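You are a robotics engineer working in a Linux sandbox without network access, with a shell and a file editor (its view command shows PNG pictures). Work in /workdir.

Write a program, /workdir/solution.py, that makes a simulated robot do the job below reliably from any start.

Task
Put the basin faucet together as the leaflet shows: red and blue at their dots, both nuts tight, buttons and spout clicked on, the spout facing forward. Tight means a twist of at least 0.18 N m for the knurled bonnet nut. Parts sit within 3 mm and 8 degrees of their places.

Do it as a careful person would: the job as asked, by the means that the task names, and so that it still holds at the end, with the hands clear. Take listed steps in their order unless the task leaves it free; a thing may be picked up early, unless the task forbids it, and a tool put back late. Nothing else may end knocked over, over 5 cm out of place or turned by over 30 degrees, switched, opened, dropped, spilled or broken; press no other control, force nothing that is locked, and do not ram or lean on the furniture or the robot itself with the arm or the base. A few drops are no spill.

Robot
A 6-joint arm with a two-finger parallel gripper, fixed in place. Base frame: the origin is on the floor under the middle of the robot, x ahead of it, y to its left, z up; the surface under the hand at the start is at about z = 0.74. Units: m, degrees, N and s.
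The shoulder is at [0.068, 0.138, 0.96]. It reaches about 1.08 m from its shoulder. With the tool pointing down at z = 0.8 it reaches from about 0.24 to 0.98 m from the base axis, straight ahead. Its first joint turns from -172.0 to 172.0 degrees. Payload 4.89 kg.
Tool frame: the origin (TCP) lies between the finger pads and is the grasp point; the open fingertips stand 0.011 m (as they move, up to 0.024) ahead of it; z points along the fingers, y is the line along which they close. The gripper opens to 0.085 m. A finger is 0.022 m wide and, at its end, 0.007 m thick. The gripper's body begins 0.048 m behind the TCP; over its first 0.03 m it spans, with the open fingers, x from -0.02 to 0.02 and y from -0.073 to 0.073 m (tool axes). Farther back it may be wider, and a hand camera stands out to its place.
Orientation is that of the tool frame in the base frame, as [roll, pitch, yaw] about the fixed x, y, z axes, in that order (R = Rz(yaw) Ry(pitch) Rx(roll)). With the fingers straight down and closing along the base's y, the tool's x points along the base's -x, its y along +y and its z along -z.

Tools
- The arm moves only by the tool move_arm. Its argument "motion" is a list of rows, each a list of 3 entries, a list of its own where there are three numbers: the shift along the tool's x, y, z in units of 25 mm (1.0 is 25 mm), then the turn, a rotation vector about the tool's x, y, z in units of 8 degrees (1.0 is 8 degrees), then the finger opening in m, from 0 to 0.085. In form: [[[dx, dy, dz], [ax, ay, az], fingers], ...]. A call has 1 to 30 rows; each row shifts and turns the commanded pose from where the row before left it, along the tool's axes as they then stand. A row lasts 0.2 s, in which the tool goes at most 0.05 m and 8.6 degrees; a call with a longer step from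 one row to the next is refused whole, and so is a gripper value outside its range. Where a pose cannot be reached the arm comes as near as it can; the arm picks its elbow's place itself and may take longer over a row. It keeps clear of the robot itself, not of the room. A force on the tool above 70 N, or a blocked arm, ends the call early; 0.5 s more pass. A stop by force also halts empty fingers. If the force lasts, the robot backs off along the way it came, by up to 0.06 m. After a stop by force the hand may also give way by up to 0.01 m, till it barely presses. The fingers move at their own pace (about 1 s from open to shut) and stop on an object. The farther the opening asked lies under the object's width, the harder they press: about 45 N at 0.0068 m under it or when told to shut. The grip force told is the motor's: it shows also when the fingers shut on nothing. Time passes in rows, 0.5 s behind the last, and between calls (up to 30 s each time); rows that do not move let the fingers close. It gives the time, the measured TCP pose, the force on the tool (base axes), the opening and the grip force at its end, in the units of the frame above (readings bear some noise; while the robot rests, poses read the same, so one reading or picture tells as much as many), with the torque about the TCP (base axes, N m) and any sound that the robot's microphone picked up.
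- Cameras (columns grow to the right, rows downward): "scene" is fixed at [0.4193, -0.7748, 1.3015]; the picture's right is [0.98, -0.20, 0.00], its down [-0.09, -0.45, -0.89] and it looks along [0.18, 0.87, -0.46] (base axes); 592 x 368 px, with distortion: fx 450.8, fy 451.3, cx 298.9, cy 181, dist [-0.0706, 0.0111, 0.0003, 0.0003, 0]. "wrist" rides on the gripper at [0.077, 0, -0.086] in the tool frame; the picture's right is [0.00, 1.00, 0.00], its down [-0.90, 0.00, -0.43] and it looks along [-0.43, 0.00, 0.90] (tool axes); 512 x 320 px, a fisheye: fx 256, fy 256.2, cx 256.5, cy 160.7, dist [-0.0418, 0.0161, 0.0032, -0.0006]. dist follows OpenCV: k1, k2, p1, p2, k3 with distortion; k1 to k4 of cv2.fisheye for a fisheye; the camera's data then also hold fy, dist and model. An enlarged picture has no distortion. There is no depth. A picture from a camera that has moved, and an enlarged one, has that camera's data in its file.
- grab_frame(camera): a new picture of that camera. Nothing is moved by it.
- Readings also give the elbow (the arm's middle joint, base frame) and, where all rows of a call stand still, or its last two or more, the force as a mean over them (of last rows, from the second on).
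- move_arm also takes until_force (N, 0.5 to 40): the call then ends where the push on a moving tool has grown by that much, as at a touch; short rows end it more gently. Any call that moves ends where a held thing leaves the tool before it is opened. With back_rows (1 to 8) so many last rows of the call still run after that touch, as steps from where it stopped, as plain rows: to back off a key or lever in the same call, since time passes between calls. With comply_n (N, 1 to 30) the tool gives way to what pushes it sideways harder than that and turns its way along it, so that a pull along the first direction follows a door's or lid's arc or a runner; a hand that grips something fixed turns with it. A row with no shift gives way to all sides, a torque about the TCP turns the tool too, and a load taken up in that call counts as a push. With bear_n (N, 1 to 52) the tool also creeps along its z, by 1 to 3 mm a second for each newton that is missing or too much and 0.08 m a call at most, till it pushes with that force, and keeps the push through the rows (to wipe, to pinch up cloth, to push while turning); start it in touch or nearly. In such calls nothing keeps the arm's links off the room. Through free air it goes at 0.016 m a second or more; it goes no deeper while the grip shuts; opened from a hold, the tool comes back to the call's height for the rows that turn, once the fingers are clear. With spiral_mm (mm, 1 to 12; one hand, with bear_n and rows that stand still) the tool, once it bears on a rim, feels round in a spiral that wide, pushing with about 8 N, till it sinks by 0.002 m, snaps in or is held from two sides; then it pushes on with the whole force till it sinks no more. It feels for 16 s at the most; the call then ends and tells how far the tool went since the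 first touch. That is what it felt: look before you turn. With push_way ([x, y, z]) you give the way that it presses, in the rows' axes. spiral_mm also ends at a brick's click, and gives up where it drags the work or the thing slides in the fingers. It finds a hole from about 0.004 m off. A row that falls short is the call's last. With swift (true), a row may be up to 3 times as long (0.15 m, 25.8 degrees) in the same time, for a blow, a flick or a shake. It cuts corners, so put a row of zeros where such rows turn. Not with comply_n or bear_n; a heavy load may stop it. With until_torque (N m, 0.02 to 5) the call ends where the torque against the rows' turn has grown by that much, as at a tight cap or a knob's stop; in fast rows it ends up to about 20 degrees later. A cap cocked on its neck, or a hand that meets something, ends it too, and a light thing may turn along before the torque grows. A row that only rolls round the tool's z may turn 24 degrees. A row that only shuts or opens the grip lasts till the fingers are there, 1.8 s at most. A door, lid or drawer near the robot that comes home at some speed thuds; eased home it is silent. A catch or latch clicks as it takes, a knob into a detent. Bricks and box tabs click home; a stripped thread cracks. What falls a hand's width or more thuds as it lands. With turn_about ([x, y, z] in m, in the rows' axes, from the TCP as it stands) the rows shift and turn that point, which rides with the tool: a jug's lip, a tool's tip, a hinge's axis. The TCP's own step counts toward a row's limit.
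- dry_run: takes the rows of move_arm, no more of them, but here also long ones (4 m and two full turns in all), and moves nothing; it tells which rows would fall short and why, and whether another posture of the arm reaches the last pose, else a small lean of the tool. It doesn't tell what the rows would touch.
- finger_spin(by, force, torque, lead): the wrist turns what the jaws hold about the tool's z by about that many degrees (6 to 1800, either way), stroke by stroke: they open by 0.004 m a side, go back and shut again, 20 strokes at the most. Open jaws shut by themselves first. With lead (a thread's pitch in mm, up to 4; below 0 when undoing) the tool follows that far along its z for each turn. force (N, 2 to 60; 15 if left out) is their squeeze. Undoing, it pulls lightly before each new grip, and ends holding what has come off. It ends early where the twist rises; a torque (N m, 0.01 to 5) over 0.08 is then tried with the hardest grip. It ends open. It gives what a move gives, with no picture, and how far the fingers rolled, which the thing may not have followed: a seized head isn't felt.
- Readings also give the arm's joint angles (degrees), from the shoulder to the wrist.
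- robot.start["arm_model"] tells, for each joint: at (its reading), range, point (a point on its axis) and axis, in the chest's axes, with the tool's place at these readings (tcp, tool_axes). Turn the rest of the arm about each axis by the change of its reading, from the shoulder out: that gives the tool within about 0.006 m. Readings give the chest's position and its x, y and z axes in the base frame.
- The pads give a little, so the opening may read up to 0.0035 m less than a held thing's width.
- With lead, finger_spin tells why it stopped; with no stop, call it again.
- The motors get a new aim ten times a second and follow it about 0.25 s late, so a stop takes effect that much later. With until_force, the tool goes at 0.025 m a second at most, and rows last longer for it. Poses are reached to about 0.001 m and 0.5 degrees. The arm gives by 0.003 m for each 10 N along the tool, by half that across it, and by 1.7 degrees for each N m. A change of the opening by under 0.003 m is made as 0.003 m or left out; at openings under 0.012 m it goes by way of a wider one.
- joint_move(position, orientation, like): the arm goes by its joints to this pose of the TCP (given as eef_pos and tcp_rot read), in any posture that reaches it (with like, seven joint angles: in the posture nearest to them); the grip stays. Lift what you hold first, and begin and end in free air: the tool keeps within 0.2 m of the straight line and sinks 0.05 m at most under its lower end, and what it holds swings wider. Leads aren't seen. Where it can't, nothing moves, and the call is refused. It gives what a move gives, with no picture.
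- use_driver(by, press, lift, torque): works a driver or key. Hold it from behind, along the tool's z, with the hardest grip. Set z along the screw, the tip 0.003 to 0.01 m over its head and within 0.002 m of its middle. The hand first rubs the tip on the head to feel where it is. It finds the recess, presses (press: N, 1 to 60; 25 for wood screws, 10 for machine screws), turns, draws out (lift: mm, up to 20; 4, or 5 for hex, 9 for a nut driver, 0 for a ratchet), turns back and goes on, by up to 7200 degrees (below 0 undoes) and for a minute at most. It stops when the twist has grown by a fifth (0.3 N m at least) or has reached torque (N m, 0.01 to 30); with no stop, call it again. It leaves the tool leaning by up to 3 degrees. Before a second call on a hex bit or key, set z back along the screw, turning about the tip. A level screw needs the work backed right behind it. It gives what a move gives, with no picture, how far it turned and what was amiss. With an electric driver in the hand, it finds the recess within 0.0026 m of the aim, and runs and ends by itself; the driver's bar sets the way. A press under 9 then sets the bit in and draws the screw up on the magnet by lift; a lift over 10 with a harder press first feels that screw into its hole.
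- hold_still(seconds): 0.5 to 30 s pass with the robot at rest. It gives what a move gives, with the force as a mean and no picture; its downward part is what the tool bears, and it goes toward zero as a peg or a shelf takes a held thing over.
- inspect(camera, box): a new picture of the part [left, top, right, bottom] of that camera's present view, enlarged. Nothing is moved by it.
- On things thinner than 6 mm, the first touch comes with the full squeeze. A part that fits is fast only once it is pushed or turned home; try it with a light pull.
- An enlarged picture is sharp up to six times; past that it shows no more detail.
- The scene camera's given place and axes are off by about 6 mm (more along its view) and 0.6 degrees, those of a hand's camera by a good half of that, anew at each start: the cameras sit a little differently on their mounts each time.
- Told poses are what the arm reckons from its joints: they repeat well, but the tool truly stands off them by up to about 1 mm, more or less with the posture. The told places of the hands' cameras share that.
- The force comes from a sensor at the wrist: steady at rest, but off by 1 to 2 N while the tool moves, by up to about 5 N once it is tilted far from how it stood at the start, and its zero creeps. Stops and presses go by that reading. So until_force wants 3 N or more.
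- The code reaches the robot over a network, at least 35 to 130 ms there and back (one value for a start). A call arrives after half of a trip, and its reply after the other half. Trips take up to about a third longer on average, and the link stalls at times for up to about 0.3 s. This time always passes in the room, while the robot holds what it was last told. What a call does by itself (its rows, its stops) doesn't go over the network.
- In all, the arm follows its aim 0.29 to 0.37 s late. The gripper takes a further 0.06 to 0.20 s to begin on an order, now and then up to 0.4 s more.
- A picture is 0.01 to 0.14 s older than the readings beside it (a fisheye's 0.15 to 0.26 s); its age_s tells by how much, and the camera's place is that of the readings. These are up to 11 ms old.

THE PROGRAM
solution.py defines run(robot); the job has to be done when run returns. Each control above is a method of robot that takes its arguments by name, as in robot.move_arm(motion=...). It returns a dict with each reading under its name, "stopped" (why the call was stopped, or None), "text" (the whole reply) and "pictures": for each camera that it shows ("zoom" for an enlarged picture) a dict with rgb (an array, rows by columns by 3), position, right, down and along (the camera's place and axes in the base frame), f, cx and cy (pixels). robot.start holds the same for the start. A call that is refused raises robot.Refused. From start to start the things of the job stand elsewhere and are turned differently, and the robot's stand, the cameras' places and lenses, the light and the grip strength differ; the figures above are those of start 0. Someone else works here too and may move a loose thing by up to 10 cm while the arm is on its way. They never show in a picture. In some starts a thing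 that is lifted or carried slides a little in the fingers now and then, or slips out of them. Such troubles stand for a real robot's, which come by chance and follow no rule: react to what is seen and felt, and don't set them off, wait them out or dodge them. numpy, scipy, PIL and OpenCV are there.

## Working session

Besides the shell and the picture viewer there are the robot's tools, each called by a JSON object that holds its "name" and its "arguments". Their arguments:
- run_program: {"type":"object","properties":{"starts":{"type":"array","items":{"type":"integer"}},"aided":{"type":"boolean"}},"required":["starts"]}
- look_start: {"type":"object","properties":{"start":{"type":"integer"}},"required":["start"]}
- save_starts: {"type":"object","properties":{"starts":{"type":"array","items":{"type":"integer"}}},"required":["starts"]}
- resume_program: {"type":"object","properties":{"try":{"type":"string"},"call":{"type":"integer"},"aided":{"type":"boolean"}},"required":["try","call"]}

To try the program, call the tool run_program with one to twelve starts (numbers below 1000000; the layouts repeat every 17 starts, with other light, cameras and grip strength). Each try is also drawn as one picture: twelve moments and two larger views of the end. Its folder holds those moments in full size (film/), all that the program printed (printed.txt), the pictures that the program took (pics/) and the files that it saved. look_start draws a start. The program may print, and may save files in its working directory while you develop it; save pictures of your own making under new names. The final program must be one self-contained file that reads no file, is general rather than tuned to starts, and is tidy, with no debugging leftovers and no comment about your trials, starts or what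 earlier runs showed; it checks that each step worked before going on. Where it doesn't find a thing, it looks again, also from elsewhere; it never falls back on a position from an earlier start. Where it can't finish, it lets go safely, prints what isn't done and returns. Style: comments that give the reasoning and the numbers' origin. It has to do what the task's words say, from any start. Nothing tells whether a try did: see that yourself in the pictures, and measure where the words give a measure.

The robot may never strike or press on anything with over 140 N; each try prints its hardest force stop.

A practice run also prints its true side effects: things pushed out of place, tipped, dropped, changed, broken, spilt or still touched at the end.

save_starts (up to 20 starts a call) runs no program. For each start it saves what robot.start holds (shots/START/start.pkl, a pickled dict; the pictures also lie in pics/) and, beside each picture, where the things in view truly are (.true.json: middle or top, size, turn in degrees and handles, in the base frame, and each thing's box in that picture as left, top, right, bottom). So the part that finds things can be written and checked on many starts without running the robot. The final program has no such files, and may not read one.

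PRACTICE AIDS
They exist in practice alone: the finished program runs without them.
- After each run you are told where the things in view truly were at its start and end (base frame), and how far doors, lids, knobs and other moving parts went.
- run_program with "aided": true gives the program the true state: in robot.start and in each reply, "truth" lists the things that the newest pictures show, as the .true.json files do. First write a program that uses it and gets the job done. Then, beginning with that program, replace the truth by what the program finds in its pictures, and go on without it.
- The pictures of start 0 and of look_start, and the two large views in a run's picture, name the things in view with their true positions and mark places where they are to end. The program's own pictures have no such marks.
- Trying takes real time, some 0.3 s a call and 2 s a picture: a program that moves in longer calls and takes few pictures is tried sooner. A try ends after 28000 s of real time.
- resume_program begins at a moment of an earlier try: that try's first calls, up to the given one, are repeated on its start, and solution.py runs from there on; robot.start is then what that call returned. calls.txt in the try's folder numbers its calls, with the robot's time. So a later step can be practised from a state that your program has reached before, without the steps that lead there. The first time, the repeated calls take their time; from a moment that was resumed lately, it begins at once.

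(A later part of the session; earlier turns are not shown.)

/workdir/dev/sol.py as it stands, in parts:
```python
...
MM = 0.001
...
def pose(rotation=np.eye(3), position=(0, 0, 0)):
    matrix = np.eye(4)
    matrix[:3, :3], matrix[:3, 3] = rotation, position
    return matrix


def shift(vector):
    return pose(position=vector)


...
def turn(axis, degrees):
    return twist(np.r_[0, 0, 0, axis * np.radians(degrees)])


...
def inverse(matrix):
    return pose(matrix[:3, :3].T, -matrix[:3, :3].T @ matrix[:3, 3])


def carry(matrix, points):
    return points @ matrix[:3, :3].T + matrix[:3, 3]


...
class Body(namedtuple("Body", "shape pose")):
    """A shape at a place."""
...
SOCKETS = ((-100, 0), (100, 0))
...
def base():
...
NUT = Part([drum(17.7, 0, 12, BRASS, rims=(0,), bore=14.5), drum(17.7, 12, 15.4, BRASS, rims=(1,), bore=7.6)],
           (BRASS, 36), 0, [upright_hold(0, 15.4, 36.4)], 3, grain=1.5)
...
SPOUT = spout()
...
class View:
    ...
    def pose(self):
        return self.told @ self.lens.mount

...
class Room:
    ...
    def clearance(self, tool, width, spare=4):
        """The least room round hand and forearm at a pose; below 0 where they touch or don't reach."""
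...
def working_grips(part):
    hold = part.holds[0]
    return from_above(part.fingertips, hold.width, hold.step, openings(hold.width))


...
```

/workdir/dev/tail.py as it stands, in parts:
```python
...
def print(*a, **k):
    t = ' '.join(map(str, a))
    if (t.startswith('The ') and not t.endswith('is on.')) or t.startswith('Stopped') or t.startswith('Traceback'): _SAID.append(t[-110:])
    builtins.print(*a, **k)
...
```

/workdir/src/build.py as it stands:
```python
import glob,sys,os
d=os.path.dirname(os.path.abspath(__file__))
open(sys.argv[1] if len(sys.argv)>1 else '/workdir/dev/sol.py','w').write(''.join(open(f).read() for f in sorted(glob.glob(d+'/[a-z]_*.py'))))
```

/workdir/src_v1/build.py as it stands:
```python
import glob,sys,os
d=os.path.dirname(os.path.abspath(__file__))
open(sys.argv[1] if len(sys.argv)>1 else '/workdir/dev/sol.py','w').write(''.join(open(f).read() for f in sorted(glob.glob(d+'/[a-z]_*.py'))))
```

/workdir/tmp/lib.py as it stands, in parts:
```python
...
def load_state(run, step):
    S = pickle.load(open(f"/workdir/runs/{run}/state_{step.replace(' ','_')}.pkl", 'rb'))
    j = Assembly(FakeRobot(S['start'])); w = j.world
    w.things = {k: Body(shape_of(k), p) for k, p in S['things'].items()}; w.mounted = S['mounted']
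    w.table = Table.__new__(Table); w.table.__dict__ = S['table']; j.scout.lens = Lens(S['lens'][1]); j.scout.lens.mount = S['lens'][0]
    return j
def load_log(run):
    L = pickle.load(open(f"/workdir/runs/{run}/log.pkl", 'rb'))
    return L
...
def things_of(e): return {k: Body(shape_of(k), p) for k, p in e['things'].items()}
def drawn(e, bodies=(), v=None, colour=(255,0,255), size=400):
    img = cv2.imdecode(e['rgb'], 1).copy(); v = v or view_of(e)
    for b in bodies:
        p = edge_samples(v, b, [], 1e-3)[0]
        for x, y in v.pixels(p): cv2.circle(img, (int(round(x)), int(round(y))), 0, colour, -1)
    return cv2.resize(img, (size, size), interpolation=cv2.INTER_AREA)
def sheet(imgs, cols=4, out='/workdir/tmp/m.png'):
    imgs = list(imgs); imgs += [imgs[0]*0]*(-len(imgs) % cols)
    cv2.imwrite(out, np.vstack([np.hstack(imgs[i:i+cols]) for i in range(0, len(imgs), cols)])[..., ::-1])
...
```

```bash
cd /workdir; ls runs | tail -30; grep -v "^ *$" runs/023_start22/printed.txt | sed -n '/==== hot nut/,$p' | head -60 | cut -c1-220
```

```text
019_start104
019_start105
019_start106
019_start107
019_start108
019_start109
019_start110
020_start111
020_start112
020_start113
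020_start114
020_start115
020_start116
020_start117
020_start118
020_start120
020_start123
021_start7
022_start0
022_start1
022_start12
022_start7
023_start17
023_start19
023_start20
023_start21
023_start22
023_start23
023_start35
023_start46
==== hot nut #151 cpu 55
            fit refit (0.914,<nut [956.64 -16.12   7.7 ] up1.00 yaw0 err[-0.4  0.9 -0.3]>)
 315.5 #157 p42 confirm:hot nut -> True <nut [956.64 -16.12   7.7 ] up1.00 yaw0 err[-0.4  0.9 -0.3]>
 315.5 #157 p42 plan:hot nut ->  
 315.5 #157 p42  plan:hot nut -> Plan(0.52 w0.054 other [ 0.    0.   24.11] z[ 0.  0. -1.]) 
            fit close_on (0.902,<nut [956.72 -16.13   7.7 ] up1.00 yaw0 err[-0.3  0.9 -0.3]>)
 325.7 #161 p43   feel:7 -> False tip 3.5 F[-0.1  0.1  0.4] w0.0541 g0.1  
 327.8 #162 p43  close_on:hot nut ->  [-0.3  0.  23.6] axis[  0.    0.  -57.3] <nut [956.59 -16.07   7.7 ] up1.00 yaw0 err[-0.4  0.9 -0.3]>
 331.2 #163 p43  feel:14 -> False held@[322.66 -64.4   50.  ] F[ 0.1 -0.1 -1.4] w0.036 g25.6  
            fit check_held (0.872,<nut [792.34 -80.46  32.3 ] up1.00 yaw0 err[-0.7  0.5  0.3]>)
            fit check_held (0.899,<nut [792.49 -80.26  31.64] up1.00 yaw-0 err[-0.5  0.7 -0.4]>)
 335.6 #166 p44  check_held: ->  [ 0.36 -0.04 23.4 ] axis[ -0.    0.1 -57.3] <nut [792.34 -80.46  32.3 ] up1.00 yaw0 err[-0.7  0.5  0.3]>
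 340.5 #168 p44  feel:4,0.002 -> True held@[ 234.99 -216.65    0.3 ] F[ 0.2 -0.2  1. ] w0.036 g25.1  in row 16: the force on the tool changed b
 345.0 #170 p44   feel:12 -> False tip 53.4 F[ 0.   0.  -0.9] w0.0544 g0.0  
 345.0 #170 p44 set_aside:hot nut ->  
            fit refit (0.92,<nut [793.73 -79.73   7.7 ] up1.00 yaw0 err[-0.3  0.3 -0.3]>)
 353.2 #176 p46 confirm:hot nut -> True <nut [793.73 -79.73   7.7 ] up1.00 yaw0 err[-0.3  0.3 -0.3]>
 353.2 #176 p46 plan:hot nut ->  
 353.2 #176 p46  plan:hot nut -> Plan(0.50 w0.054 other [ 0.    0.   24.11] z[ 0.  0. -1.]) 
            fit close_on (0.885,<nut [793.84 -79.68   7.7 ] up1.00 yaw0 err[-0.2  0.3 -0.3]>)
 363.5 #180 p47   feel:7 -> False tip 4.7 F[0.  0.1 0.6] w0.0544 g0.1  
 365.5 #181 p47  close_on:hot nut ->  [-0.   0.  24.7] axis[  0.    0.  -57.3] <nut [794.12 -80.16   7.7 ] up1.00 yaw-0 err[ 0.1 -0.2 -0.3]>
 369.0 #182 p47  feel:14 -> False held@[ 235.22 -216.63   49.  ] F[ 0.  -0.3 -0.7] w0.036 g25.3  
            fit check_held (0.849,<nut [793.25 -81.08  33.  ] up1.00 yaw-0 err[ 0.2 -0.1  0. ]>)
            fit check_held (0.893,<nut [793.22 -80.87  32.66] up1.00 yaw-0 err[ 0.2  0.1 -0.3]>)
 371.8 #185 p48  check_held: ->  [ 0.14 -0.18 24.7 ] axis[ -0.    0.1 -57.3] <nut [793.25 -81.08  33.  ] up1.00 yaw-0 err[ 0.2 -0.1  0. ]>
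 376.7 #187 p48  feel:4,0.002 -> True held@[ 234.49 -216.89   -0.1 ] F[-0.7  0.1  0.5] w0.036 g26.2  in row 15: the force on the tool changed b
 381.1 #189 p48   feel:12 -> False tip 54.4 F[-0.2  0.1  0. ] w0.0544 g0.1  
 381.1 #189 p48 set_aside:hot nut ->  
            fit refit (0.937,<nut [792.75 -79.88   7.7 ] up1.00 yaw0 err[-0.3  0.1 -0.3]>)
 389.3 #195 p50 confirm:hot nut -> True <nut [792.75 -79.88   7.7 ] up1.00 yaw0 err[-0.3  0.1 -0.3]>
 389.3 #195 p50 plan:hot nut ->  
 389.3 #195 p50  plan:hot nut -> Plan(0.50 w0.054 other [ 0.    0.   24.11] z[ 0.  0. -1.]) 
            fit close_on (0.89,<nut [792.73 -79.78   7.7 ] up1.00 yaw0 err[-0.3  0.2 -0.3]>)
 399.4 #199 p51   feel:7 -> False tip 4.5 F[-0.3 -0.1  0.7] w0.0544 g0.0  
 401.4 #200 p51  close_on:hot nut ->  [-0.4  0.  24.6] axis[  0.    0.  -57.3] <nut [793.06 -80.24   7.7 ] up1.00 yaw-0 err[ 0.1 -0.2 -0.3]>
 404.9 #201 p51  feel:14 -> False held@[ 234.4  -217.06   49.  ] F[ 0.   0.1 -1.1] w0.036 g24.9  
            fit check_held (0.721,<nut [793.12 -80.58  32.5 ] up1.00 yaw-0 err[ 0.1  0.4 -0.5]>)
            fit check_held (0.877,<nut [793.04 -80.04  31.87] up1.00 yaw-0 err[ 0.   1.  -1.1]>)
 407.6 #204 p52  check_held: ->  [-0.56 -0.21 24.6 ] axis[ -0.   -0.  -57.3] <nut [793.12 -80.58  32.5 ] up1.00 yaw-0 err[ 0.1  0.4 -0.5]>
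 412.5 #206 p52  feel:4,0.002 -> True held@[ 235.03 -217.12    0.1 ] F[ 0.2 -0.1  0.3] w0.036 g25.6  in row 15: the force on the tool changed b
 417.0 #208 p52   feel:12 -> False tip 54.0 F[-0.1 -0.2 -0.5] w0.0544 g0.1  
 417.0 #208 p52 set_aside:hot nut ->  
            fit refit (0.859,<nut [792.64 -80.17   7.7 ] up1.00 yaw0 err[-0.4  0.8 -0.3]>)
 425.2 #214 p54 confirm:hot nut -> True <nut [792.64 -80.17   7.7 ] up1.00 yaw0 err[-0.4  0.8 -0.3]>
 425.2 #214 p54 plan:hot nut ->  
 425.2 #214 p54  plan:hot nut -> Plan(0.50 w0.054 other [ 0.    0.   24.11] z[ 0.  0. -1.]) 
            fit close_on (0.903,<nut [792.9  -80.39   7.7 ] up1.00 yaw0 err[-0.1  0.6 -0.3]>)
 435.3 #218 p55   feel:7 -> False tip 4.9 F[0.  0.  0.4] w0.0544 g0.0  
 437.3 #219 p55  close_on:hot nut ->  [ 0.3  0.  25. ] axis[  0.    0.  -57.3] <nut [793.34 -80.87   7.7 ] up1.00 yaw-0 err[ 0.3  0.1 -0.3]>
 440.8 #220 p55  feel:14 -> False held@[ 234.66 -217.54   49.1 ] F[ 0.   0.  -0.7] w0.036 g25.6  
            fit check_held (0.873,<nut [793.44 -80.37  32.4 ] up1.00 yaw-0 err[-0.6  0.6 -0.6]>)
            fit check_held (0.901,<nut [793.53 -80.14  31.88] up1.00 yaw-0 err[-0.5  0.9 -1.1]>)
 443.5 #223 p56  check_held: ->  [ 0.45 -0.14 25.1 ] axis[  0.   -0.  -57.3] <nut [793.44 -80.37  32.4 ] up1.00 yaw-0 err[-0.6  0.6 -0.6]>
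 448.7 #225 p56  feel:4,0.002 -> True held@[ 235.5 -217.    -0.2] F[-0.2  0.3  0.7] w0.036 g25.3  in row 16: the force on the tool changed b
 453.1 #227 p56   feel:12 -> False tip 54.5 F[ 0.   0.  -0.2] w0.0544 g0.0  
 453.1 #227 p56 set_aside:hot nut ->  
The hot nut: it could not be brought into a good grip.
 454.0 #228 p56  unload: ->  tip 54.3 F[ 0.1 -0.1 -0.4] w0.0544 g0.0  
 458.1 #230 p56  feel:12 -> False tip 103.6 F[-0.3  0.3 -0.5] w0.0544 g0.1  
```

```bash
cd /workdir; cat > tmp/t1.py <<'E'
exec(open('/workdir/tmp/lib.py').read())
for run in ('023_start22','023_start19','023_start21','023_start23','023_start20'):
  for nm in ('hot nut','cold nut'):
    try: j=load_state(run,nm)
    except Exception as e: continue
    w=j.world; base=w.things['base']
    for sock in SOCKETS:
        seat=base.pose@shift(np.r_[sock,44.4]*MM)@turn(Z,-90)
        room=w.room(nm)
        out=[]
        for g in working_grips(NUT)[:24:3]:
            tool=seat@g.pose
            out.append(round(room.clearance(tool,round(g.width,3))*1e3,1))
        print(run,nm,sock,out, [ (k,(carry(inverse(base.pose),b.pose[:3,3])*1e3).round(1)) for k,b in w.things.items() if 'cartridge' in k])
E
python3 tmp/t1.py
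```

```text
023_start22 hot nut (-100, 0) [np.float64(1.9), np.float64(1.9), np.float64(1.9), np.float64(1.9), np.float64(1.9), np.float64(1.9), np.float64(1.9), -1000.0] [('hot cartridge', array([-99.6,   0.4,  35.4])), ('cold cartridge', array([100.2,   0.1,  35.1]))]
023_start22 hot nut (100, 0) [np.float64(2.3), np.float64(2.3), np.float64(2.3), np.float64(2.3), np.float64(2.3), np.float64(2.3), np.float64(2.3), -1000.0] [('hot cartridge', array([-99.6,   0.4,  35.4])), ('cold cartridge', array([100.2,   0.1,  35.1]))]
023_start19 hot nut (-100, 0) [np.float64(1.8), np.float64(1.8), np.float64(1.8), np.float64(1.8), np.float64(1.8), np.float64(1.8), np.float64(1.8), np.float64(1.8)] [('hot cartridge', array([-100. ,    0.5,   35.5])), ('cold cartridge', array([99.3,  0.9, 35.2]))]
023_start19 hot nut (100, 0) [np.float64(2.1), np.float64(2.1), np.float64(2.1), np.float64(2.1), np.float64(2.1), np.float64(2.1), np.float64(2.1), -1000.0] [('hot cartridge', array([-100. ,    0.5,   35.5])), ('cold cartridge', array([99.3,  0.9, 35.2]))]
023_start21 hot nut (-100, 0) [np.float64(1.5), np.float64(1.5), np.float64(1.5), np.float64(1.5), np.float64(1.5), np.float64(1.5), np.float64(1.5), np.float64(1.5)] [('hot cartridge', array([-99.3,   0.7,  35.8])), ('cold cartridge', array([99. ,  0.3, 36.1]))]
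023_start21 hot nut (100, 0) [np.float64(1.3), np.float64(1.3), np.float64(1.3), np.float64(1.3), np.float64(1.3), np.float64(1.3), np.float64(1.3), -1000.0] [('hot cartridge', array([-99.3,   0.7,  35.8])), ('cold cartridge', array([99. ,  0.3, 36.1]))]
023_start23 hot nut (-100, 0) [np.float64(2.2), np.float64(2.2), np.float64(2.2), np.float64(2.2), np.float64(2.2), np.float64(2.2), np.float64(2.2), np.float64(2.2)] [('hot cartridge', array([-100.4,    0.8,   35.1])), ('cold cartridge', array([99.4,  0.3, 35.5]))]
023_start23 hot nut (100, 0) [np.float64(1.9), np.float64(1.9), np.float64(1.9), np.float64(1.9), np.float64(1.9), np.float64(1.9), np.float64(1.9), -1000.0] [('hot cartridge', array([-100.4,    0.8,   35.1])), ('cold cartridge', array([99.4,  0.3, 35.5]))]
023_start23 cold nut (-100, 0) [np.float64(-0.0), np.float64(0.1), np.float64(-0.2), np.float64(-0.2), np.float64(-0.0), np.float64(0.1), np.float64(-0.2), np.float64(-0.2)] [('hot cartridge', array([-100.4,    0.8,   35.1])), ('cold cartridge', array([99.4,  0.3, 35.5]))]
023_start23 cold nut (100, 0) [np.float64(1.9), np.float64(1.9), np.float64(1.9), np.float64(1.9), np.float64(1.9), np.float64(1.9), np.float64(1.9), -1000.0] [('hot cartridge', array([-100.4,    0.8,   35.1])), ('cold cartridge', array([99.4,  0.3, 35.5]))]
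023_start20 hot nut (-100, 0) [np.float64(2.0), np.float64(2.0), np.float64(2.0), np.float64(2.0), np.float64(2.0), np.float64(2.0), np.float64(2.0), np.float64(2.0)] [('hot cartridge', array([-99.9,   0.1,  35.3])), ('cold cartridge', array([100.7,  -0.1,  35.3]))]
023_start20 hot nut (100, 0) [np.float64(2.0), np.float64(2.0), np.float64(2.0), np.float64(2.0), np.float64(2.0), np.float64(2.0), np.float64(2.0), -1000.0] [('hot cartridge', array([-99.9,   0.1,  35.3])), ('cold cartridge', array([100.7,  -0.1,  35.3]))]
023_start20 cold nut (-100, 0) [np.float64(0.2), np.float64(0.2), np.float64(0.2), np.float64(0.1), np.float64(0.2), np.float64(0.2), np.float64(0.2), np.float64(0.1)] [('hot cartridge', array([-99.9,   0.1,  35.3])), ('cold cartridge', array([100.7,  -0.1,  35.3]))]
023_start20 cold nut (100, 0) [np.float64(2.0), np.float64(2.0), np.float64(2.0), np.float64(2.0), np.float64(2.0), np.float64(2.0), np.float64(2.0), -1000.0] [('hot cartridge', array([-99.9,   0.1,  35.3])), ('cold cartridge', array([100.7,  -0.1,  35.3]))]
```

```bash
cd /workdir; for s in 17 20; do echo == $s; grep -v "^ *$" runs/023_start$s/printed.txt | sed -n '/==== seal/,/==== lift/p' | head -90 | cut -c1-190; done
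```

```text
== 17
==== seal #450 cpu 135
            fit refit (0.722,<seal [ 854.9  -130.07    4.  ] up1.00 yaw-0 err[ 0.9  0.9 -0. ]>)
1145.7 #456 p110 confirm:seal -> True <seal [ 854.9  -130.07    4.  ] up1.00 yaw-0 err[ 0.9  0.9 -0. ]>
1145.7 #456 p110 plan:seal -> Plan(0.53 w0.049 work [ 0.    0.   24.82] z[ 0.  0. -1.]) 
            fit close_on (0.763,<seal [ 854.52 -129.24    4.  ] up1.00 yaw-0 err[ 0.5  1.8 -0. ]>)
1159.8 #460 p111  feel:7 -> False tip 4.1 F[-0.1  0.3 -0.1] w0.0488 g0.1  
1161.3 #461 p111 close_on:seal ->  [-0.03  0.   25.4 ] axis[  0.    0.  -57.3] <seal [ 854.83 -130.15    4.  ] up1.00 yaw0 err[0.8 0.8 0. ]>
1164.7 #462 p111 feel:14 -> False held@[374.65 127.91  49.5 ] F[ 0.2 -0.4 -1.4] w0.0248 g2.9  
            fit check_held (0.604,<None [648.07 210.56  76.1 ] up1.00 yaw42>)
            fit check_held (0.679,<None [648.62 210.36  75.18] up1.00 yaw42>)
1172.0 #465 p112 check_held: ->  [-0.46  0.01 26.01] axis[ -4.6    0.   -57.11] <seal [648.62 210.36  75.18] up1.00 yaw42 err[ 0.6  0.4 -0.8]>
1175.7 #467 p112 feel:4,0.002 -> False held@[ 0.22 -6.26 58.91] F[-0.3 -0.8  1.1] w0.0248 g2.7  
1181.8 #470 p112  feel:12 -> False tip 112.6 F[ 0.3  0.  -1.2] w0.0491 g0.1  
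1181.8 #470 p112 plan:seal -> Plan(1.53 w0.024 work [ 0.    0.   31.84] z[ 0.  0. -1.]) 
1189.5 #473 p112 feel:5,0.003 -> True tip 65.7 F[ 0.2 -0.2  0. ] w0.0212 g0.2  in row 12: the force on the tool changed b
1192.2 #474 p112 bear:26 ->  tip 42.1 F[-0.9 -0.4 19.4] w0.0212 g0.0  
1194.9 #475 p112 bear:26 ->  tip 42.1 F[-2.9 -0.6 26.6] w0.0216 g1.7  
1195.8 #476 p112 unload: ->  tip 42.2 F[4.1 0.2 8.9] w0.0212 g0.3  
1199.2 #477 p112 feel:12 -> False tip 88.0 F[ 0.  -0.6 -1. ] w0.0212 g0.1  
            fit sits (0.791,<seal [647.74 210.52  38.84] up1.00 yaw-168 err[-0.3  1.5 -0.2]>)
1214.0 #486 p115 sits:seal -> True [ 0.13 -0.44 -0.16  0.64  0.96  0.05]
The seal is on.
==== spout #486 cpu 146
            fit refit (0.629,<spout [832.63 315.16  55.45] up0.99 yaw102 err[-0.4  0.2 -3.5]>)
1241.2 #504 p121 confirm:spout -> True <spout [832.63 315.16  55.45] up0.99 yaw102 err[-0.4  0.2 -3.5]>
1241.2 #504 p121 plan:spout -> Plan(0.11 w0.041 work [ 0.    0.   59.89] z[ 0.  0. -1.]) 
            fit close_on (0.776,<spout [834.02 315.67  55.45] up0.99 yaw102 err[ 1.   0.7 -3.5]>)
1249.2 #508 p122  feel:7 -> False tip 35.9 F[ 0.5 -0.3  0.1] w0.0412 g0.0  
1251.3 #509 p122 close_on:spout ->  [-0.11  0.   60.45] axis[  0.    0.  -57.3] <spout [833.57 315.35  55.44] up0.99 yaw102 err[ 0.6  0.3 -3.6]>
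1255.1 #510 p122 feel:14 -> False held@[-24.36 198.31  47.82] F[ 0.   0.2 -2.2] w0.0227 g27.6  
            fit check_held (0.517,<spout [601.08 200.53 122.82] up1.00 yaw-168 err[ 0.1  1.5 -3.2]>)
            fit check_held (0.805,<spout [599.54 200.36 117.23] up0.99 yaw-168 err[-1.5  1.4 -8.8]>)
1261.2 #513 p123 check_held: ->  [-4.64  0.1  59.56] axis[  7.28   0.08 -56.84] <spout [599.54 200.36 117.23] up0.99 yaw-168 err[-1.5  1.4 -8.8]>
1266.2 #515 p123 feel:4,0.002 -> True held@[ 0.51 -6.67 55.92] F[-1.1 -0.6 -2.6] w0.0227 g27.3  in row 11: the force on the tool changed b
            !! move_arm None stopped in row 10: it sank and bears again, or is held from two sides; the commanded pose is now the measured one
1269.1 #516 p123 bear:10 ->  held@[ 0.42 -5.66 41.85] F[-0.3 -0.4  0.5] w0.0227 g26.6  in row 10: it sank and bears again, or is 
1270.0 #517 p123 unload: ->  held@[ 0.5  -5.77 41.95] F[-0.2 -0.1 -0.3] w0.0227 g27.2  
1270.9 #518 p123 feel:4,0.002 -> False held@[ 0.52 -5.68 41.85] F[-0.3 -0.4  2. ] w0.0227 g27.3  
            !! move_arm snap None
1274.5 #520 p123 bear:26 ->  held@[ 0.49 -5.57 40.54] F[-5.1 -3.7 25.1] w0.0227 g26.9 CLICKED 
1277.2 #521 p123 bear:26 ->  held@[ 0.49 -5.57 40.54] F[-4.4 -3.4 22.7] w0.0227 g27.8 CLICKED 
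1278.1 #522 p123 unload: ->  held@[ 0.5  -5.57 40.54] F[ 2.3 -1.4  7. ] w0.0227 g27.7 CLICKED 
1284.0 #524 p123  feel:12 -> False tip 123.1 F[-0.2  0.6 -1.2] w0.0412 g0.0 CLICKED 
            fit sits (0.668,<spout [602.06 200.31  90.89] up1.00 yaw-168 err[ 1.1  2.3 -4.1]>)
1297.7 #533 p126 sits:spout -> False [ 0.12 -0.15 -3.71  0.18 -1.86  0.78]
The spout: it does not sit right.
            fit refit (0.632,<spout [602.07 200.05  90.49] up1.00 yaw-168 err[ 1.1  2.  -4.5]>)
1327.8 #551 p132 confirm:spout -> True <spout [602.07 200.05  90.49] up1.00 yaw-168 err[ 1.1  2.  -4.5]>
1327.8 #551 p132 plan:spout -> Plan(0.24 w0.041 work [ 0.    0.   59.89] z[ 0.  0. -1.]) 
            fit close_on (0.665,<spout [602.47 200.22  90.49] up1.00 yaw-168 err[ 1.5  2.2 -4.5]>)
1338.5 #555 p133  feel:7 -> False tip 76.2 F[ 0.1 -0.1 -0.6] w0.0408 g0.1 CLICKED 
1340.6 #556 p133 close_on:spout ->  [-0.07  0.   60.46] axis[  0.    0.  -57.3] <spout [602.23 199.3   90.56] up1.00 yaw-168 err[ 1.2  1.3 -4.4]>
1341.9 #557 p133 feel:4,0.002 -> True held@[ 0.8  -6.37 37.98] F[-0.2  0.7 -0.6] w0.0227 g28.1 CLICKED in row 2: the force on the tool changed by
1345.7 #559 p133 bear:26 ->  held@[ 0.65 -4.03 34.24] F[-1.9 -4.9 24. ] w0.0227 g27.6 CLICKED 
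1348.4 #560 p133 bear:26 ->  held@[ 0.61 -3.76 32.14] F[-3.  -4.8 26.9] w0.0227 g27.5 CLICKED 
1349.3 #561 p133 unload: ->  held@[ 0.71 -3.68 32.24] F[4.8 0.  6.6] w0.0227 g28.2 CLICKED 
1354.2 #563 p133  feel:12 -> False tip 115.6 F[ 0.1 -0.6 -1.4] w0.0412 g0.0 CLICKED 
            fit sits (0.67,<spout [601.84 200.4   91.13] up1.00 yaw-168 err[ 0.8  2.4 -3.9]>)
1367.9 #572 p136 sits:spout -> False [ 0.54 -0.39 -3.67  0.08 -2.1   0.8 ]
The spout: it does not sit right.
            fit refit (0.638,<spout [601.81 200.06  90.4 ] up1.00 yaw-168 err[ 0.8  2.1 -4.6]>)
1398.7 #590 p142 confirm:spout -> True <spout [601.81 200.06  90.4 ] up1.00 yaw-168 err[ 0.8  2.1 -4.6]>
1398.7 #590 p142 plan:spout -> Plan(0.25 w0.041 work [ 0.    0.   59.89] z[ 0.  0. -1.]) 
            fit close_on (0.673,<spout [602.68 200.28  90.4 ] up1.00 yaw-168 err[ 1.7  2.3 -4.6]>)
1409.4 #594 p143  feel:7 -> False tip 76.1 F[ 0.1 -0.3 -0.8] w0.0412 g0.0 CLICKED 
1411.3 #595 p143 close_on:spout ->  [-0.2   0.   60.59] axis[  0.    0.  -57.3] <spout [601.96 199.43  90.34] up1.00 yaw-168 err[ 1.   1.4 -4.7]>
1412.5 #596 p143 feel:4,0.002 -> True held@[ 0.6  -6.62 37.85] F[-0.3 -1.2  0.6] w0.0227 g31.8 CLICKED in row 2: the force on the tool changed by
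1416.1 #598 p143 bear:26 ->  held@[ 0.96 -4.69 33.32] F[-1.6 -4.4 23. ] w0.0227 g25.3 CLICKED 
1418.8 #599 p143 bear:26 ->  held@[ 0.69 -4.48 32.12] F[-1.9 -5.3 24.8] w0.0227 g25.4 CLICKED 
1419.7 #600 p143 unload: ->  held@[ 0.69 -4.37 32.12] F[ 2.9 -0.7 10.1] w0.0227 g25.1 CLICKED 
1424.8 #602 p143  feel:12 -> False tip 114.9 F[-0.5 -0.2 -1.1] w0.0416 g0.1 CLICKED 
            fit sits (0.668,<spout [602.06 200.37  91.1 ] up1.00 yaw-168 err[ 1.1  2.4 -3.9]>)
1438.5 #611 p146 sits:spout -> False [ 0.32 -0.11 -3.69  0.12 -2.1   0.6 ]
The spout: it does not sit right.
            fit refit (0.632,<spout [602.01 200.12  90.47] up1.00 yaw-168 err[ 1.   2.1 -4.5]>)
1468.5 #629 p152 confirm:spout -> True <spout [602.01 200.12  90.47] up1.00 yaw-168 err[ 1.   2.1 -4.5]>
1468.5 #629 p152 plan:spout -> Plan(0.25 w0.041 work [ 0.    0.   59.89] z[ 0.  0. -1.]) 
            fit close_on (0.676,<spout [602.7  200.58  90.47] up1.00 yaw-168 err[ 1.7  2.6 -4.5]>)
1479.2 #633 p153  feel:7 -> False tip 75.1 F[ 0.  -0.1 -0.3] w0.0408 g0.0 CLICKED 
1481.2 #634 p153 close_on:spout ->  [-0.67  0.   59.82] axis[  0.    0.  -57.3] <spout [602.18 199.23  90.62] up1.00 yaw-168 err[ 1.2  1.2 -4.4]>
1482.5 #635 p153 feel:4,0.002 -> True held@[ 0.84 -6.81 37.8 ] F[ 0.2  0.  -0.7] w0.0227 g28.2 CLICKED in row 2: the force on the tool changed by
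1486.1 #637 p153 bear:26 ->  held@[ 0.8  -4.27 34.78] F[-2.5 -4.8 24.7] w0.0227 g28.8 CLICKED 
1488.8 #638 p153 bear:26 ->  held@[ 0.71 -4.29 33.08] F[-2.  -5.8 24.7] w0.0227 g27.7 CLICKED 
1489.8 #639 p153 unload: ->  held@[ 0.58 -4.08 33.09] F[ 3.6 -0.4  9.9] w0.0227 g28.1 CLICKED 
1494.6 #641 p153  feel:12 -> False tip 115.0 F[ 0.1 -0.5 -0.9] w0.0412 g0.1 CLICKED 
            fit sits (0.671,<spout [602.16 199.55  90.95] up1.00 yaw-168 err[ 1.2  1.5 -4.1]>)
1508.3 #650 p156 sits:spout -> False [ 0.22  1.77 -3.68  0.82 -1.91  0.09]
The spout: it does not sit right.
            fit refit (0.637,<spout [601.93 199.9   90.28] up1.00 yaw-168 err[ 0.9  1.9 -4.7]>)
1538.4 #668 p162 confirm:spout -> True <spout [601.93 199.9   90.28] up1.00 yaw-168 err[ 0.9  1.9 -4.7]>
== 20
==== seal #468 cpu 144
            fit refit (0.784,<seal [299.72 546.14   4.  ] up1.00 yaw0 err[-1.3  0.1 -0. ]>)
1160.0 #474 p116 confirm:seal -> True <seal [299.72 546.14   4.  ] up1.00 yaw0 err[-1.3  0.1 -0. ]>
1160.0 #474 p116 plan:seal -> Plan(0.50 w0.049 work [ 0.    0.   24.82] z[ 0.  0. -1.]) 
            fit close_on (0.802,<seal [299.64 545.68   4.  ] up1.00 yaw0 err[-1.4 -0.3 -0. ]>)
1173.5 #478 p117  feel:7 -> False tip 4.6 F[0.3 0.1 0.2] w0.0493 g0.0  
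1175.4 #479 p117 close_on:seal ->  [-0.09  0.   25.8 ] axis[  0.    0.  -57.3] <seal [299.63 546.15   4.  ] up1.00 yaw-0 err[-1.4  0.1  0. ]>
1178.8 #480 p117 feel:14 -> False held@[-136.44 -140.25   48.3 ] F[ 0.   0.  -0.6] w0.0238 g4.1  
            fit check_held (0.637,<None [446.81 667.9   75.  ] up1.00 yaw-5>)
            fit check_held (0.658,<None [447.7  669.28  73.27] up1.00 yaw-5>)
1184.0 #483 p118 check_held: ->  [-0.02 -0.17 26.1 ] axis[  0.    0.  -57.3] <seal [446.81 667.9   75.  ] up1.00 yaw-5 err[-1.2 -0.1 -1. ]>
1187.7 #485 p118 feel:4,0.002 -> False held@[ 0.08 -6.18 59.6 ] F[0.2 0.4 0.1] w0.0238 g3.5  
1193.4 #488 p118  feel:12 -> False tip 114.1 F[ 0.1  0.7 -0.6] w0.049 g0.1  
1193.4 #488 p118 plan:seal -> Plan(1.53 w0.024 work [ 0.    0.   31.84] z[ 0.  0. -1.]) 
1201.2 #491 p118 feel:5,0.003 -> True tip 64.2 F[0.2 0.4 0.2] w0.0209 g0.1  in row 12: the force on the tool changed b
1204.0 #492 p118 bear:26 ->  tip 43.1 F[-2.6 -3.3 25.4] w0.0212 g1.2  
1206.7 #493 p118 bear:26 ->  tip 43.1 F[-3.  -3.8 27.4] w0.0212 g1.1  
1207.6 #494 p118 unload: ->  tip 43.2 F[ 1.8  0.3 10. ] w0.0209 g0.2  
1211.0 #495 p118 feel:12 -> False tip 86.7 F[ 0.3  0.2 -0.1] w0.0209 g0.0  
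            fit sits (0.866,<seal [447.02 668.71  37.33] up1.00 yaw-95 err[-1.   0.7 -1.7]>)
1225.8 #504 p121 sits:seal -> True [-0.56  0.13 -1.66 -0.07 -1.03 -0.03]
The seal is on.
==== spout #504 cpu 154
            fit refit (0.57,<spout [455.5  827.27  35.07] up0.86 yaw-6 err[-9.5 24.3 -3.9]>)
1251.5 #522 p127  find_spout: -> (0.571,<spout [461.09 808.09  34.03] up1.00 yaw176 err[-3.9  5.1 -5. ]>) 
1251.5 #522 p127 confirm:spout -> True <spout [461.09 808.09  34.03] up1.00 yaw176 err[-3.9  5.1 -5. ]>
1251.5 #522 p127 plan:spout ->  
1251.5 #522 p127 plan:spout -> Plan(1.58 w0.041 other [-4.21  4.21 60.8 ] z[ 0.35 -0.35 -0.87]) 
            fit close_on (0.619,<spout [459.98 808.22  34.03] up1.00 yaw176 err[-5.   5.2 -5. ]>)
1276.9 #526 p128  feel:7 -> False tip 26.0 F[0.7 0.3 0.2] w0.0407 g0.1  
1279.0 #527 p128 close_on:spout ->  [25.23  0.   55.44] axis[-28.65   0.   -49.62] <spout [461.09 808.13  34.06] up1.00 yaw176 err[-3.9  5.1 -4.9]>
1283.2 #528 p128 feel:14 -> False held@[ 55.38 133.25  36.93] F[ 0.3  0.5 -2.3] w0.0223 g49.4  
            fit check_held (0.532,<spout [418.96 628.09 122.25] up1.00 yaw-125 err[-8.   0.1 -4.7]>)
            fit check_held (0.618,<spout [422.29 628.55 130.41] up0.96 yaw-124 err[-4.7  0.5  3.4]>)
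1288.5 #531 p129 check_held: ->  [15.14  0.14 60.28] axis[-14.53  -0.07 -55.43] <spout [422.29 628.55 130.41] up0.96 yaw-124 err[-4.7  0.5  3.4]>
1294.9 #533 p129 feel:4,0.002 -> False held@[ 0.51 -6.42 39.75] F[ 0.   0.4 -1.7] w0.0223 g48.8  
1299.5 #535 p129  feel:12 -> False tip 128.2 F[-0.2  1.  -0.2] w0.0407 g0.0  
            fit refit (0.311,<spout [420.42 628.4   90.5 ] up1.00 yaw-123 err[ -6.6   0.4 -36.5]>)
1326.6 #553 p135  find_spout: -> (0.664,<spout [441.53 631.21  41.82] up-0.39 yaw-65 err[ 1.5  2.2 -2.2]>) 
1326.6 #553 p135 confirm:spout -> True <spout [441.53 631.21  41.82] up-0.39 yaw-65 err[ 1.5  2.2 -2.2]>
The spout: it did not stay on its seat.
            fit refit (0.661,<spout [441.31 631.21  42.26] up-0.39 yaw-66 err[ 1.3  2.2 -1.7]>)
1360.3 #571 p141 confirm:spout -> True <spout [441.31 631.21  42.26] up-0.39 yaw-66 err[ 1.3  2.2 -1.7]>
1360.3 #571 p141 plan:spout ->  
1360.3 #571 p141  plan:spout -> Plan(2.46 w0.041 other [31.3  17.99 85.18] z[ 0.26 -0.93  0.25]) 
1360.3 #571 p141  plan:spout ->  
            fit close_on (0.783,<spout [441.74 632.37  42.26] up-0.39 yaw-66 err[ 1.7  3.4 -1.7]>)
1371.3 #575 p142   feel:7 -> False tip 29.4 F[ 0.7 -0.3 -0.3] w0.041 g0.1  
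1373.4 #576 p142  close_on:spout ->  [-29.46 -86.93 -11.78] axis[-3.84 55.35 14.32] <spout [439.65 630.85  41.57] up-0.38 yaw-66 err[-0.4  1.8 -2.4]>
1377.8 #577 p142  feel:14 -> False held@[ 21.79   6.93 134.68] F[ 0.7 -0.2 -2.8] w0.0227 g49.1  
            fit check_held (0.672,<spout [438.64 501.51  41.18] up0.01 yaw-60 err[ 1.6  2.5 -3.8]>)
            fit check_held (0.78,<spout [436.9  501.87  36.15] up0.01 yaw-58 err[-0.1  2.9 -8.9]>)
1383.2 #580 p143  check_held: ->  [-35.55 -87.09  -0.77] axis[-1.79 55.34 14.75] <spout [436.9  501.87  36.15] up0.01 yaw-58 err[-0.1  2.9 -8.9]>
1389.5 #582 p143  feel:4,0.002 -> False held@[  20.23 -104.63    8.82] F[-0.6  0.9 -1.7] w0.0227 g49.3  
1394.1 #584 p143   feel:12 -> False tip 60.3 F[-0.4  0.7 -0.2] w0.0407 g0.0  
1394.1 #584 p143 set_aside:spout ->  
            fit refit (0.646,<spout [438.99 501.19  11.35] up-0.06 yaw-60 err[ 1.   4.2 -1.7]>)
1423.3 #602 p149 confirm:spout -> True <spout [438.99 501.19  11.35] up-0.06 yaw-60 err[ 1.   4.2 -1.7]>
1423.3 #602 p149 plan:spout -> Plan(2.83 w0.041 other [ 0.   15.48 57.5 ] z[-0.   -0.71 -0.71]) 
            fit close_on (0.596,<spout [439.32 502.01  11.35] up-0.06 yaw-60 err[ 1.3  5.  -1.7]>)
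1440.4 #607 p150  feel:7 -> False tip 3.1 F[ 1.3 -0.3 -1.3] w0.041 g0.1  
1442.5 #608 p150 close_on:spout ->  [30.41 -0.   51.87] axis[-40.52   0.   -40.52] <spout [439.11 500.35  11.35] up-0.05 yaw-60 err[ 1.1  3.3 -1.6]>
1446.1 #609 p150 feel:14 -> False held@[  21.33 -104.85   63.19] F[ 1.6  0.  -4.1] w0.0227 g49.1  
            fit check_held (0.534,<spout [427.65 622.69 123.  ] up1.00 yaw-115 err[-2.4  0.7 -4. ]>)
            fit check_held (0.561,<spout [425.57 623.63 121.52] up1.00 yaw-115 err[-4.4  1.6 -5.5]>)
1452.9 #612 p151 check_held: ->  [30.66  0.22 51.58] axis[-40.52  -0.   -40.52] <spout [427.65 622.69 123.  ] up1.00 yaw-115 err[-2.4  0.7 -4. ]>
1457.8 #614 p151 feel:4,0.002 -> True held@[-0.38 -6.22 57.67] F[-0.2  1.1 -2. ] w0.0227 g49.0  in row 10: the force on the tool changed b
            !! move_arm None stopped in row 10: it sank and bears again, or is held from two sides; the commanded pose is now the measured one
1461.3 #615 p151 bear:10 ->  held@[-1.52 -4.56 43.57] F[-0.7  1.   0.5] w0.0227 g49.4  in row 10: it sank and bears again, or is 
1462.2 #616 p151 unload: ->  held@[-1.39 -4.59 43.57] F[-0.5  1.   1.2] w0.0227 g49.5  
1463.5 #617 p151 feel:4,0.002 -> True held@[-1.39 -4.59 43.57] F[-0.2  1.   0.8] w0.0227 g49.7  in row 2: the force on the tool changed by
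1468.1 #619 p151  feel:12 -> False tip 112.6 F[-0.6  1.1 -0.8] w0.0407 g0.2  
            fit refit (0.6,<spout [426.27 620.75  90.22] up1.00 yaw-113 err[-0.7  2.8 -1.8]>)
1496.4 #637 p157 confirm:spout -> True <spout [426.27 620.75  90.22] up1.00 yaw-113 err[-0.7  2.8 -1.8]>
1496.4 #637 p157 plan:spout -> Plan(0.06 w0.041 work [ 0.    0.   59.89] z[ 0.  0. -1.]) 
            fit close_on (0.654,<spout [426.16 620.38  90.22] up1.00 yaw-113 err[-0.8  2.4 -1.8]>)
1505.0 #641 p158  feel:7 -> False tip 82.2 F[ 0.3  0.  -0.1] w0.0418 g0.1  
1507.1 #642 p158 close_on:spout ->  [-0.2   0.   60.98] axis[  0.    0.  -57.3] <spout [426.   620.86  90.25] up1.00 yaw-113 err[-1.   2.9 -1.8]>
1508.6 #643 p158 feel:4,0.002 -> True held@[ 0.4  -5.62 43.28] F[-0.4  0.9  0.5] w0.0227 g49.5  in row 2: the force on the tool changed by
            !! move_arm snap None
1512.6 #645 p158 bear:26 ->  held@[ 0.27 -4.66 40.82] F[-5.4 -1.5 26.6] w0.0227 g49.7 CLICKED 
1515.3 #646 p158 bear:26 ->  held@[ 0.27 -4.55 40.72] F[-5.  -0.9 25.2] w0.0227 g50.1 CLICKED 
1516.4 #647 p158 unload: ->  held@[ 0.18 -4.66 40.82] F[ 1.   4.2 10.6] w0.0227 g49.9 CLICKED 
1521.5 #649 p158  feel:12 -> False tip 122.8 F[-0.2  0.1 -0.9] w0.0407 g0.1 CLICKED 
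            fit sits (0.704,<spout [441.72 619.9   90.42] up1.00 yaw-96 err[-0.3  0.9 -4.6]>)
1535.1 #658 p161 sits:spout -> True [-0.76  0.23 -1.97  0.25  0.77 -1.25]
The spout is on.
==== lift rod #658 cpu 196
```

```bash
cd /workdir; cat > tmp/t2.py <<'E'
exec(open('/workdir/tmp/lib.py').read())
L=load_log('023_start17')
for i in (115,120,121,122,123,125):
    e=L[i]; print(i,e['ctx'],[ (k,v) for k,v in e['truth'].items() if 'spout' in k and 'rest' not in k])
ims=[]
for i in (115,117,119,121,122,123,124,125):
    e=L[i]; T=things_of(L[i+1])
    b=T.get('spout') or Body(SPOUT,e['tool']@L[i+1]['held']) if (T.get('spout') or L[i+1]['held'] is not None) else None
    if i>=123: b=things_of(L[126])['spout']
    if i<121: b=things_of(L[121])['spout']
    ims.append(drawn(e,[b] if b else [],size=500))
sheet(ims)
E
python3 tmp/t2.py
```

```text
115 ['confirm:spout'] [('black spout seal', [{'name': 'black spout seal', 'centre': [0.648, 0.209, 0.779], 'size': [0.031, 0.031, 0.008], 'yaw': -118.0, 'tilt': 0, 'foot_top_z': [0.775, 0.783]}, {'name': 'black spout seal', 'centre': [0.648, 0.21, 0.816], 'size': [0.031, 0.031, 0.008], 'yaw': -117.0, 'tilt': 0, 'foot_top_z': [0.812, 0.82]}, {'name': 'black spout seal', 'centre': [0.854, -0.131, 0.744], 'size': [0.031, 0.031, 0.008], 'yaw': -157.0, 'tilt': 0, 'foot_top_z': [0.74, 0.748]}]), ('faucet spout', [{'name': 'faucet spout', 'centre': [0.833, 0.315, 0.799], 'size': [0.03, 0.127, 0.104], 'yaw': -169.0, 'tilt': 7, 'foot_top_z': [0.74, 0.859]}])]
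120 ['confirm:spout'] [('black spout seal', [{'name': 'black spout seal', 'centre': [0.648, 0.209, 0.779], 'size': [0.031, 0.031, 0.008], 'yaw': -118.0, 'tilt': 0, 'foot_top_z': [0.775, 0.783]}, {'name': 'black spout seal', 'centre': [0.648, 0.21, 0.816], 'size': [0.031, 0.031, 0.008], 'yaw': -117.0, 'tilt': 0, 'foot_top_z': [0.812, 0.82]}, {'name': 'black spout seal', 'centre': [0.854, -0.131, 0.744], 'size': [0.031, 0.031, 0.008], 'yaw': -157.0, 'tilt': 0, 'foot_top_z': [0.74, 0.748]}]), ('faucet spout', [{'name': 'faucet spout', 'centre': [0.833, 0.315, 0.799], 'size': [0.03, 0.127, 0.104], 'yaw': -169.0, 'tilt': 7, 'foot_top_z': [0.74, 0.859]}])]
121 ['close_on:spout'] [('black spout seal', [{'name': 'black spout seal', 'centre': [0.648, 0.209, 0.779], 'size': [0.031, 0.031, 0.008], 'yaw': -118.0, 'tilt': 0, 'foot_top_z': [0.775, 0.783]}, {'name': 'black spout seal', 'centre': [0.648, 0.21, 0.816], 'size': [0.031, 0.031, 0.008], 'yaw': -117.0, 'tilt': 0, 'foot_top_z': [0.812, 0.82]}, {'name': 'black spout seal', 'centre': [0.854, -0.131, 0.744], 'size': [0.031, 0.031, 0.008], 'yaw': -157.0, 'tilt': 0, 'foot_top_z': [0.74, 0.748]}]), ('faucet spout', [{'name': 'faucet spout', 'centre': [0.833, 0.315, 0.799], 'size': [0.03, 0.127, 0.104], 'yaw': -169.0, 'tilt': 7, 'foot_top_z': [0.74, 0.859]}])]
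122 ['check_held:'] [('black spout seal', [{'name': 'black spout seal', 'centre': [0.648, 0.209, 0.779], 'size': [0.031, 0.031, 0.008], 'yaw': -118.0, 'tilt': 0, 'foot_top_z': [0.775, 0.783]}, {'name': 'black spout seal', 'centre': [0.648, 0.21, 0.816], 'size': [0.031, 0.031, 0.008], 'yaw': -117.0, 'tilt': 0, 'foot_top_z': [0.812, 0.82]}, {'name': 'black spout seal', 'centre': [0.854, -0.131, 0.744], 'size': [0.031, 0.031, 0.008], 'yaw': -157.0, 'tilt': 0, 'foot_top_z': [0.74, 0.748]}]), ('faucet spout', [{'name': 'faucet spout', 'centre': [0.601, 0.199, 0.866], 'size': [0.03, 0.127, 0.104], 'yaw': -78.0, 'tilt': 1, 'foot_top_z': [0.813, 0.919]}, {'name': 'faucet spout', 'centre': [0.833, 0.315, 0.799], 'size': [0.03, 0.127, 0.104], 'yaw': -169.0, 'tilt': 7, 'foot_top_z': [0.74, 0.859]}])]
123 [] [('black spout seal', [{'name': 'black spout seal', 'centre': [0.648, 0.209, 0.779], 'size': [0.031, 0.031, 0.008], 'yaw': -118.0, 'tilt': 0, 'foot_top_z': [0.775, 0.783]}, {'name': 'black spout seal', 'centre': [0.648, 0.21, 0.816], 'size': [0.031, 0.031, 0.008], 'yaw': -117.0, 'tilt': 0, 'foot_top_z': [0.812, 0.82]}, {'name': 'black spout seal', 'centre': [0.854, -0.131, 0.744], 'size': [0.031, 0.031, 0.008], 'yaw': -157.0, 'tilt': 0, 'foot_top_z': [0.74, 0.748]}]), ('faucet spout', [{'name': 'faucet spout', 'centre': [0.601, 0.198, 0.835], 'size': [0.03, 0.127, 0.104], 'yaw': -78.0, 'tilt': 0, 'foot_top_z': [0.783, 0.887]}, {'name': 'faucet spout', 'centre': [0.601, 0.199, 0.866], 'size': [0.03, 0.127, 0.104], 'yaw': -78.0, 'tilt': 1, 'foot_top_z': [0.813, 0.919]}, {'name': 'faucet spout', 'centre': [0.833, 0.315, 0.799], 'size': [0.03, 0.127, 0.104], 'yaw': -169.0, 'tilt': 7, 'foot_top_z': [0.74, 0.859]}])]
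125 [] [('black spout seal', [{'name': 'black spout seal', 'centre': [0.648, 0.209, 0.779], 'size': [0.031, 0.031, 0.008], 'yaw': -118.0, 'tilt': 0, 'foot_top_z': [0.775, 0.783]}, {'name': 'black spout seal', 'centre': [0.648, 0.21, 0.816], 'size': [0.031, 0.031, 0.008], 'yaw': -117.0, 'tilt': 0, 'foot_top_z': [0.812, 0.82]}, {'name': 'black spout seal', 'centre': [0.854, -0.131, 0.744], 'size': [0.031, 0.031, 0.008], 'yaw': -157.0, 'tilt': 0, 'foot_top_z': [0.74, 0.748]}]), ('faucet spout', [{'name': 'faucet spout', 'centre': [0.601, 0.198, 0.835], 'size': [0.03, 0.127, 0.104], 'yaw': -78.0, 'tilt': 0, 'foot_top_z': [0.783, 0.887]}, {'name': 'faucet spout', 'centre': [0.601, 0.199, 0.866], 'size': [0.03, 0.127, 0.104], 'yaw': -78.0, 'tilt': 1, 'foot_top_z': [0.813, 0.919]}, {'name': 'faucet spout', 'centre': [0.833, 0.315, 0.799], 'size': [0.03, 0.127, 0.104], 'yaw': -169.0, 'tilt': 7, 'foot_top_z': [0.74, 0.859]}])]
```

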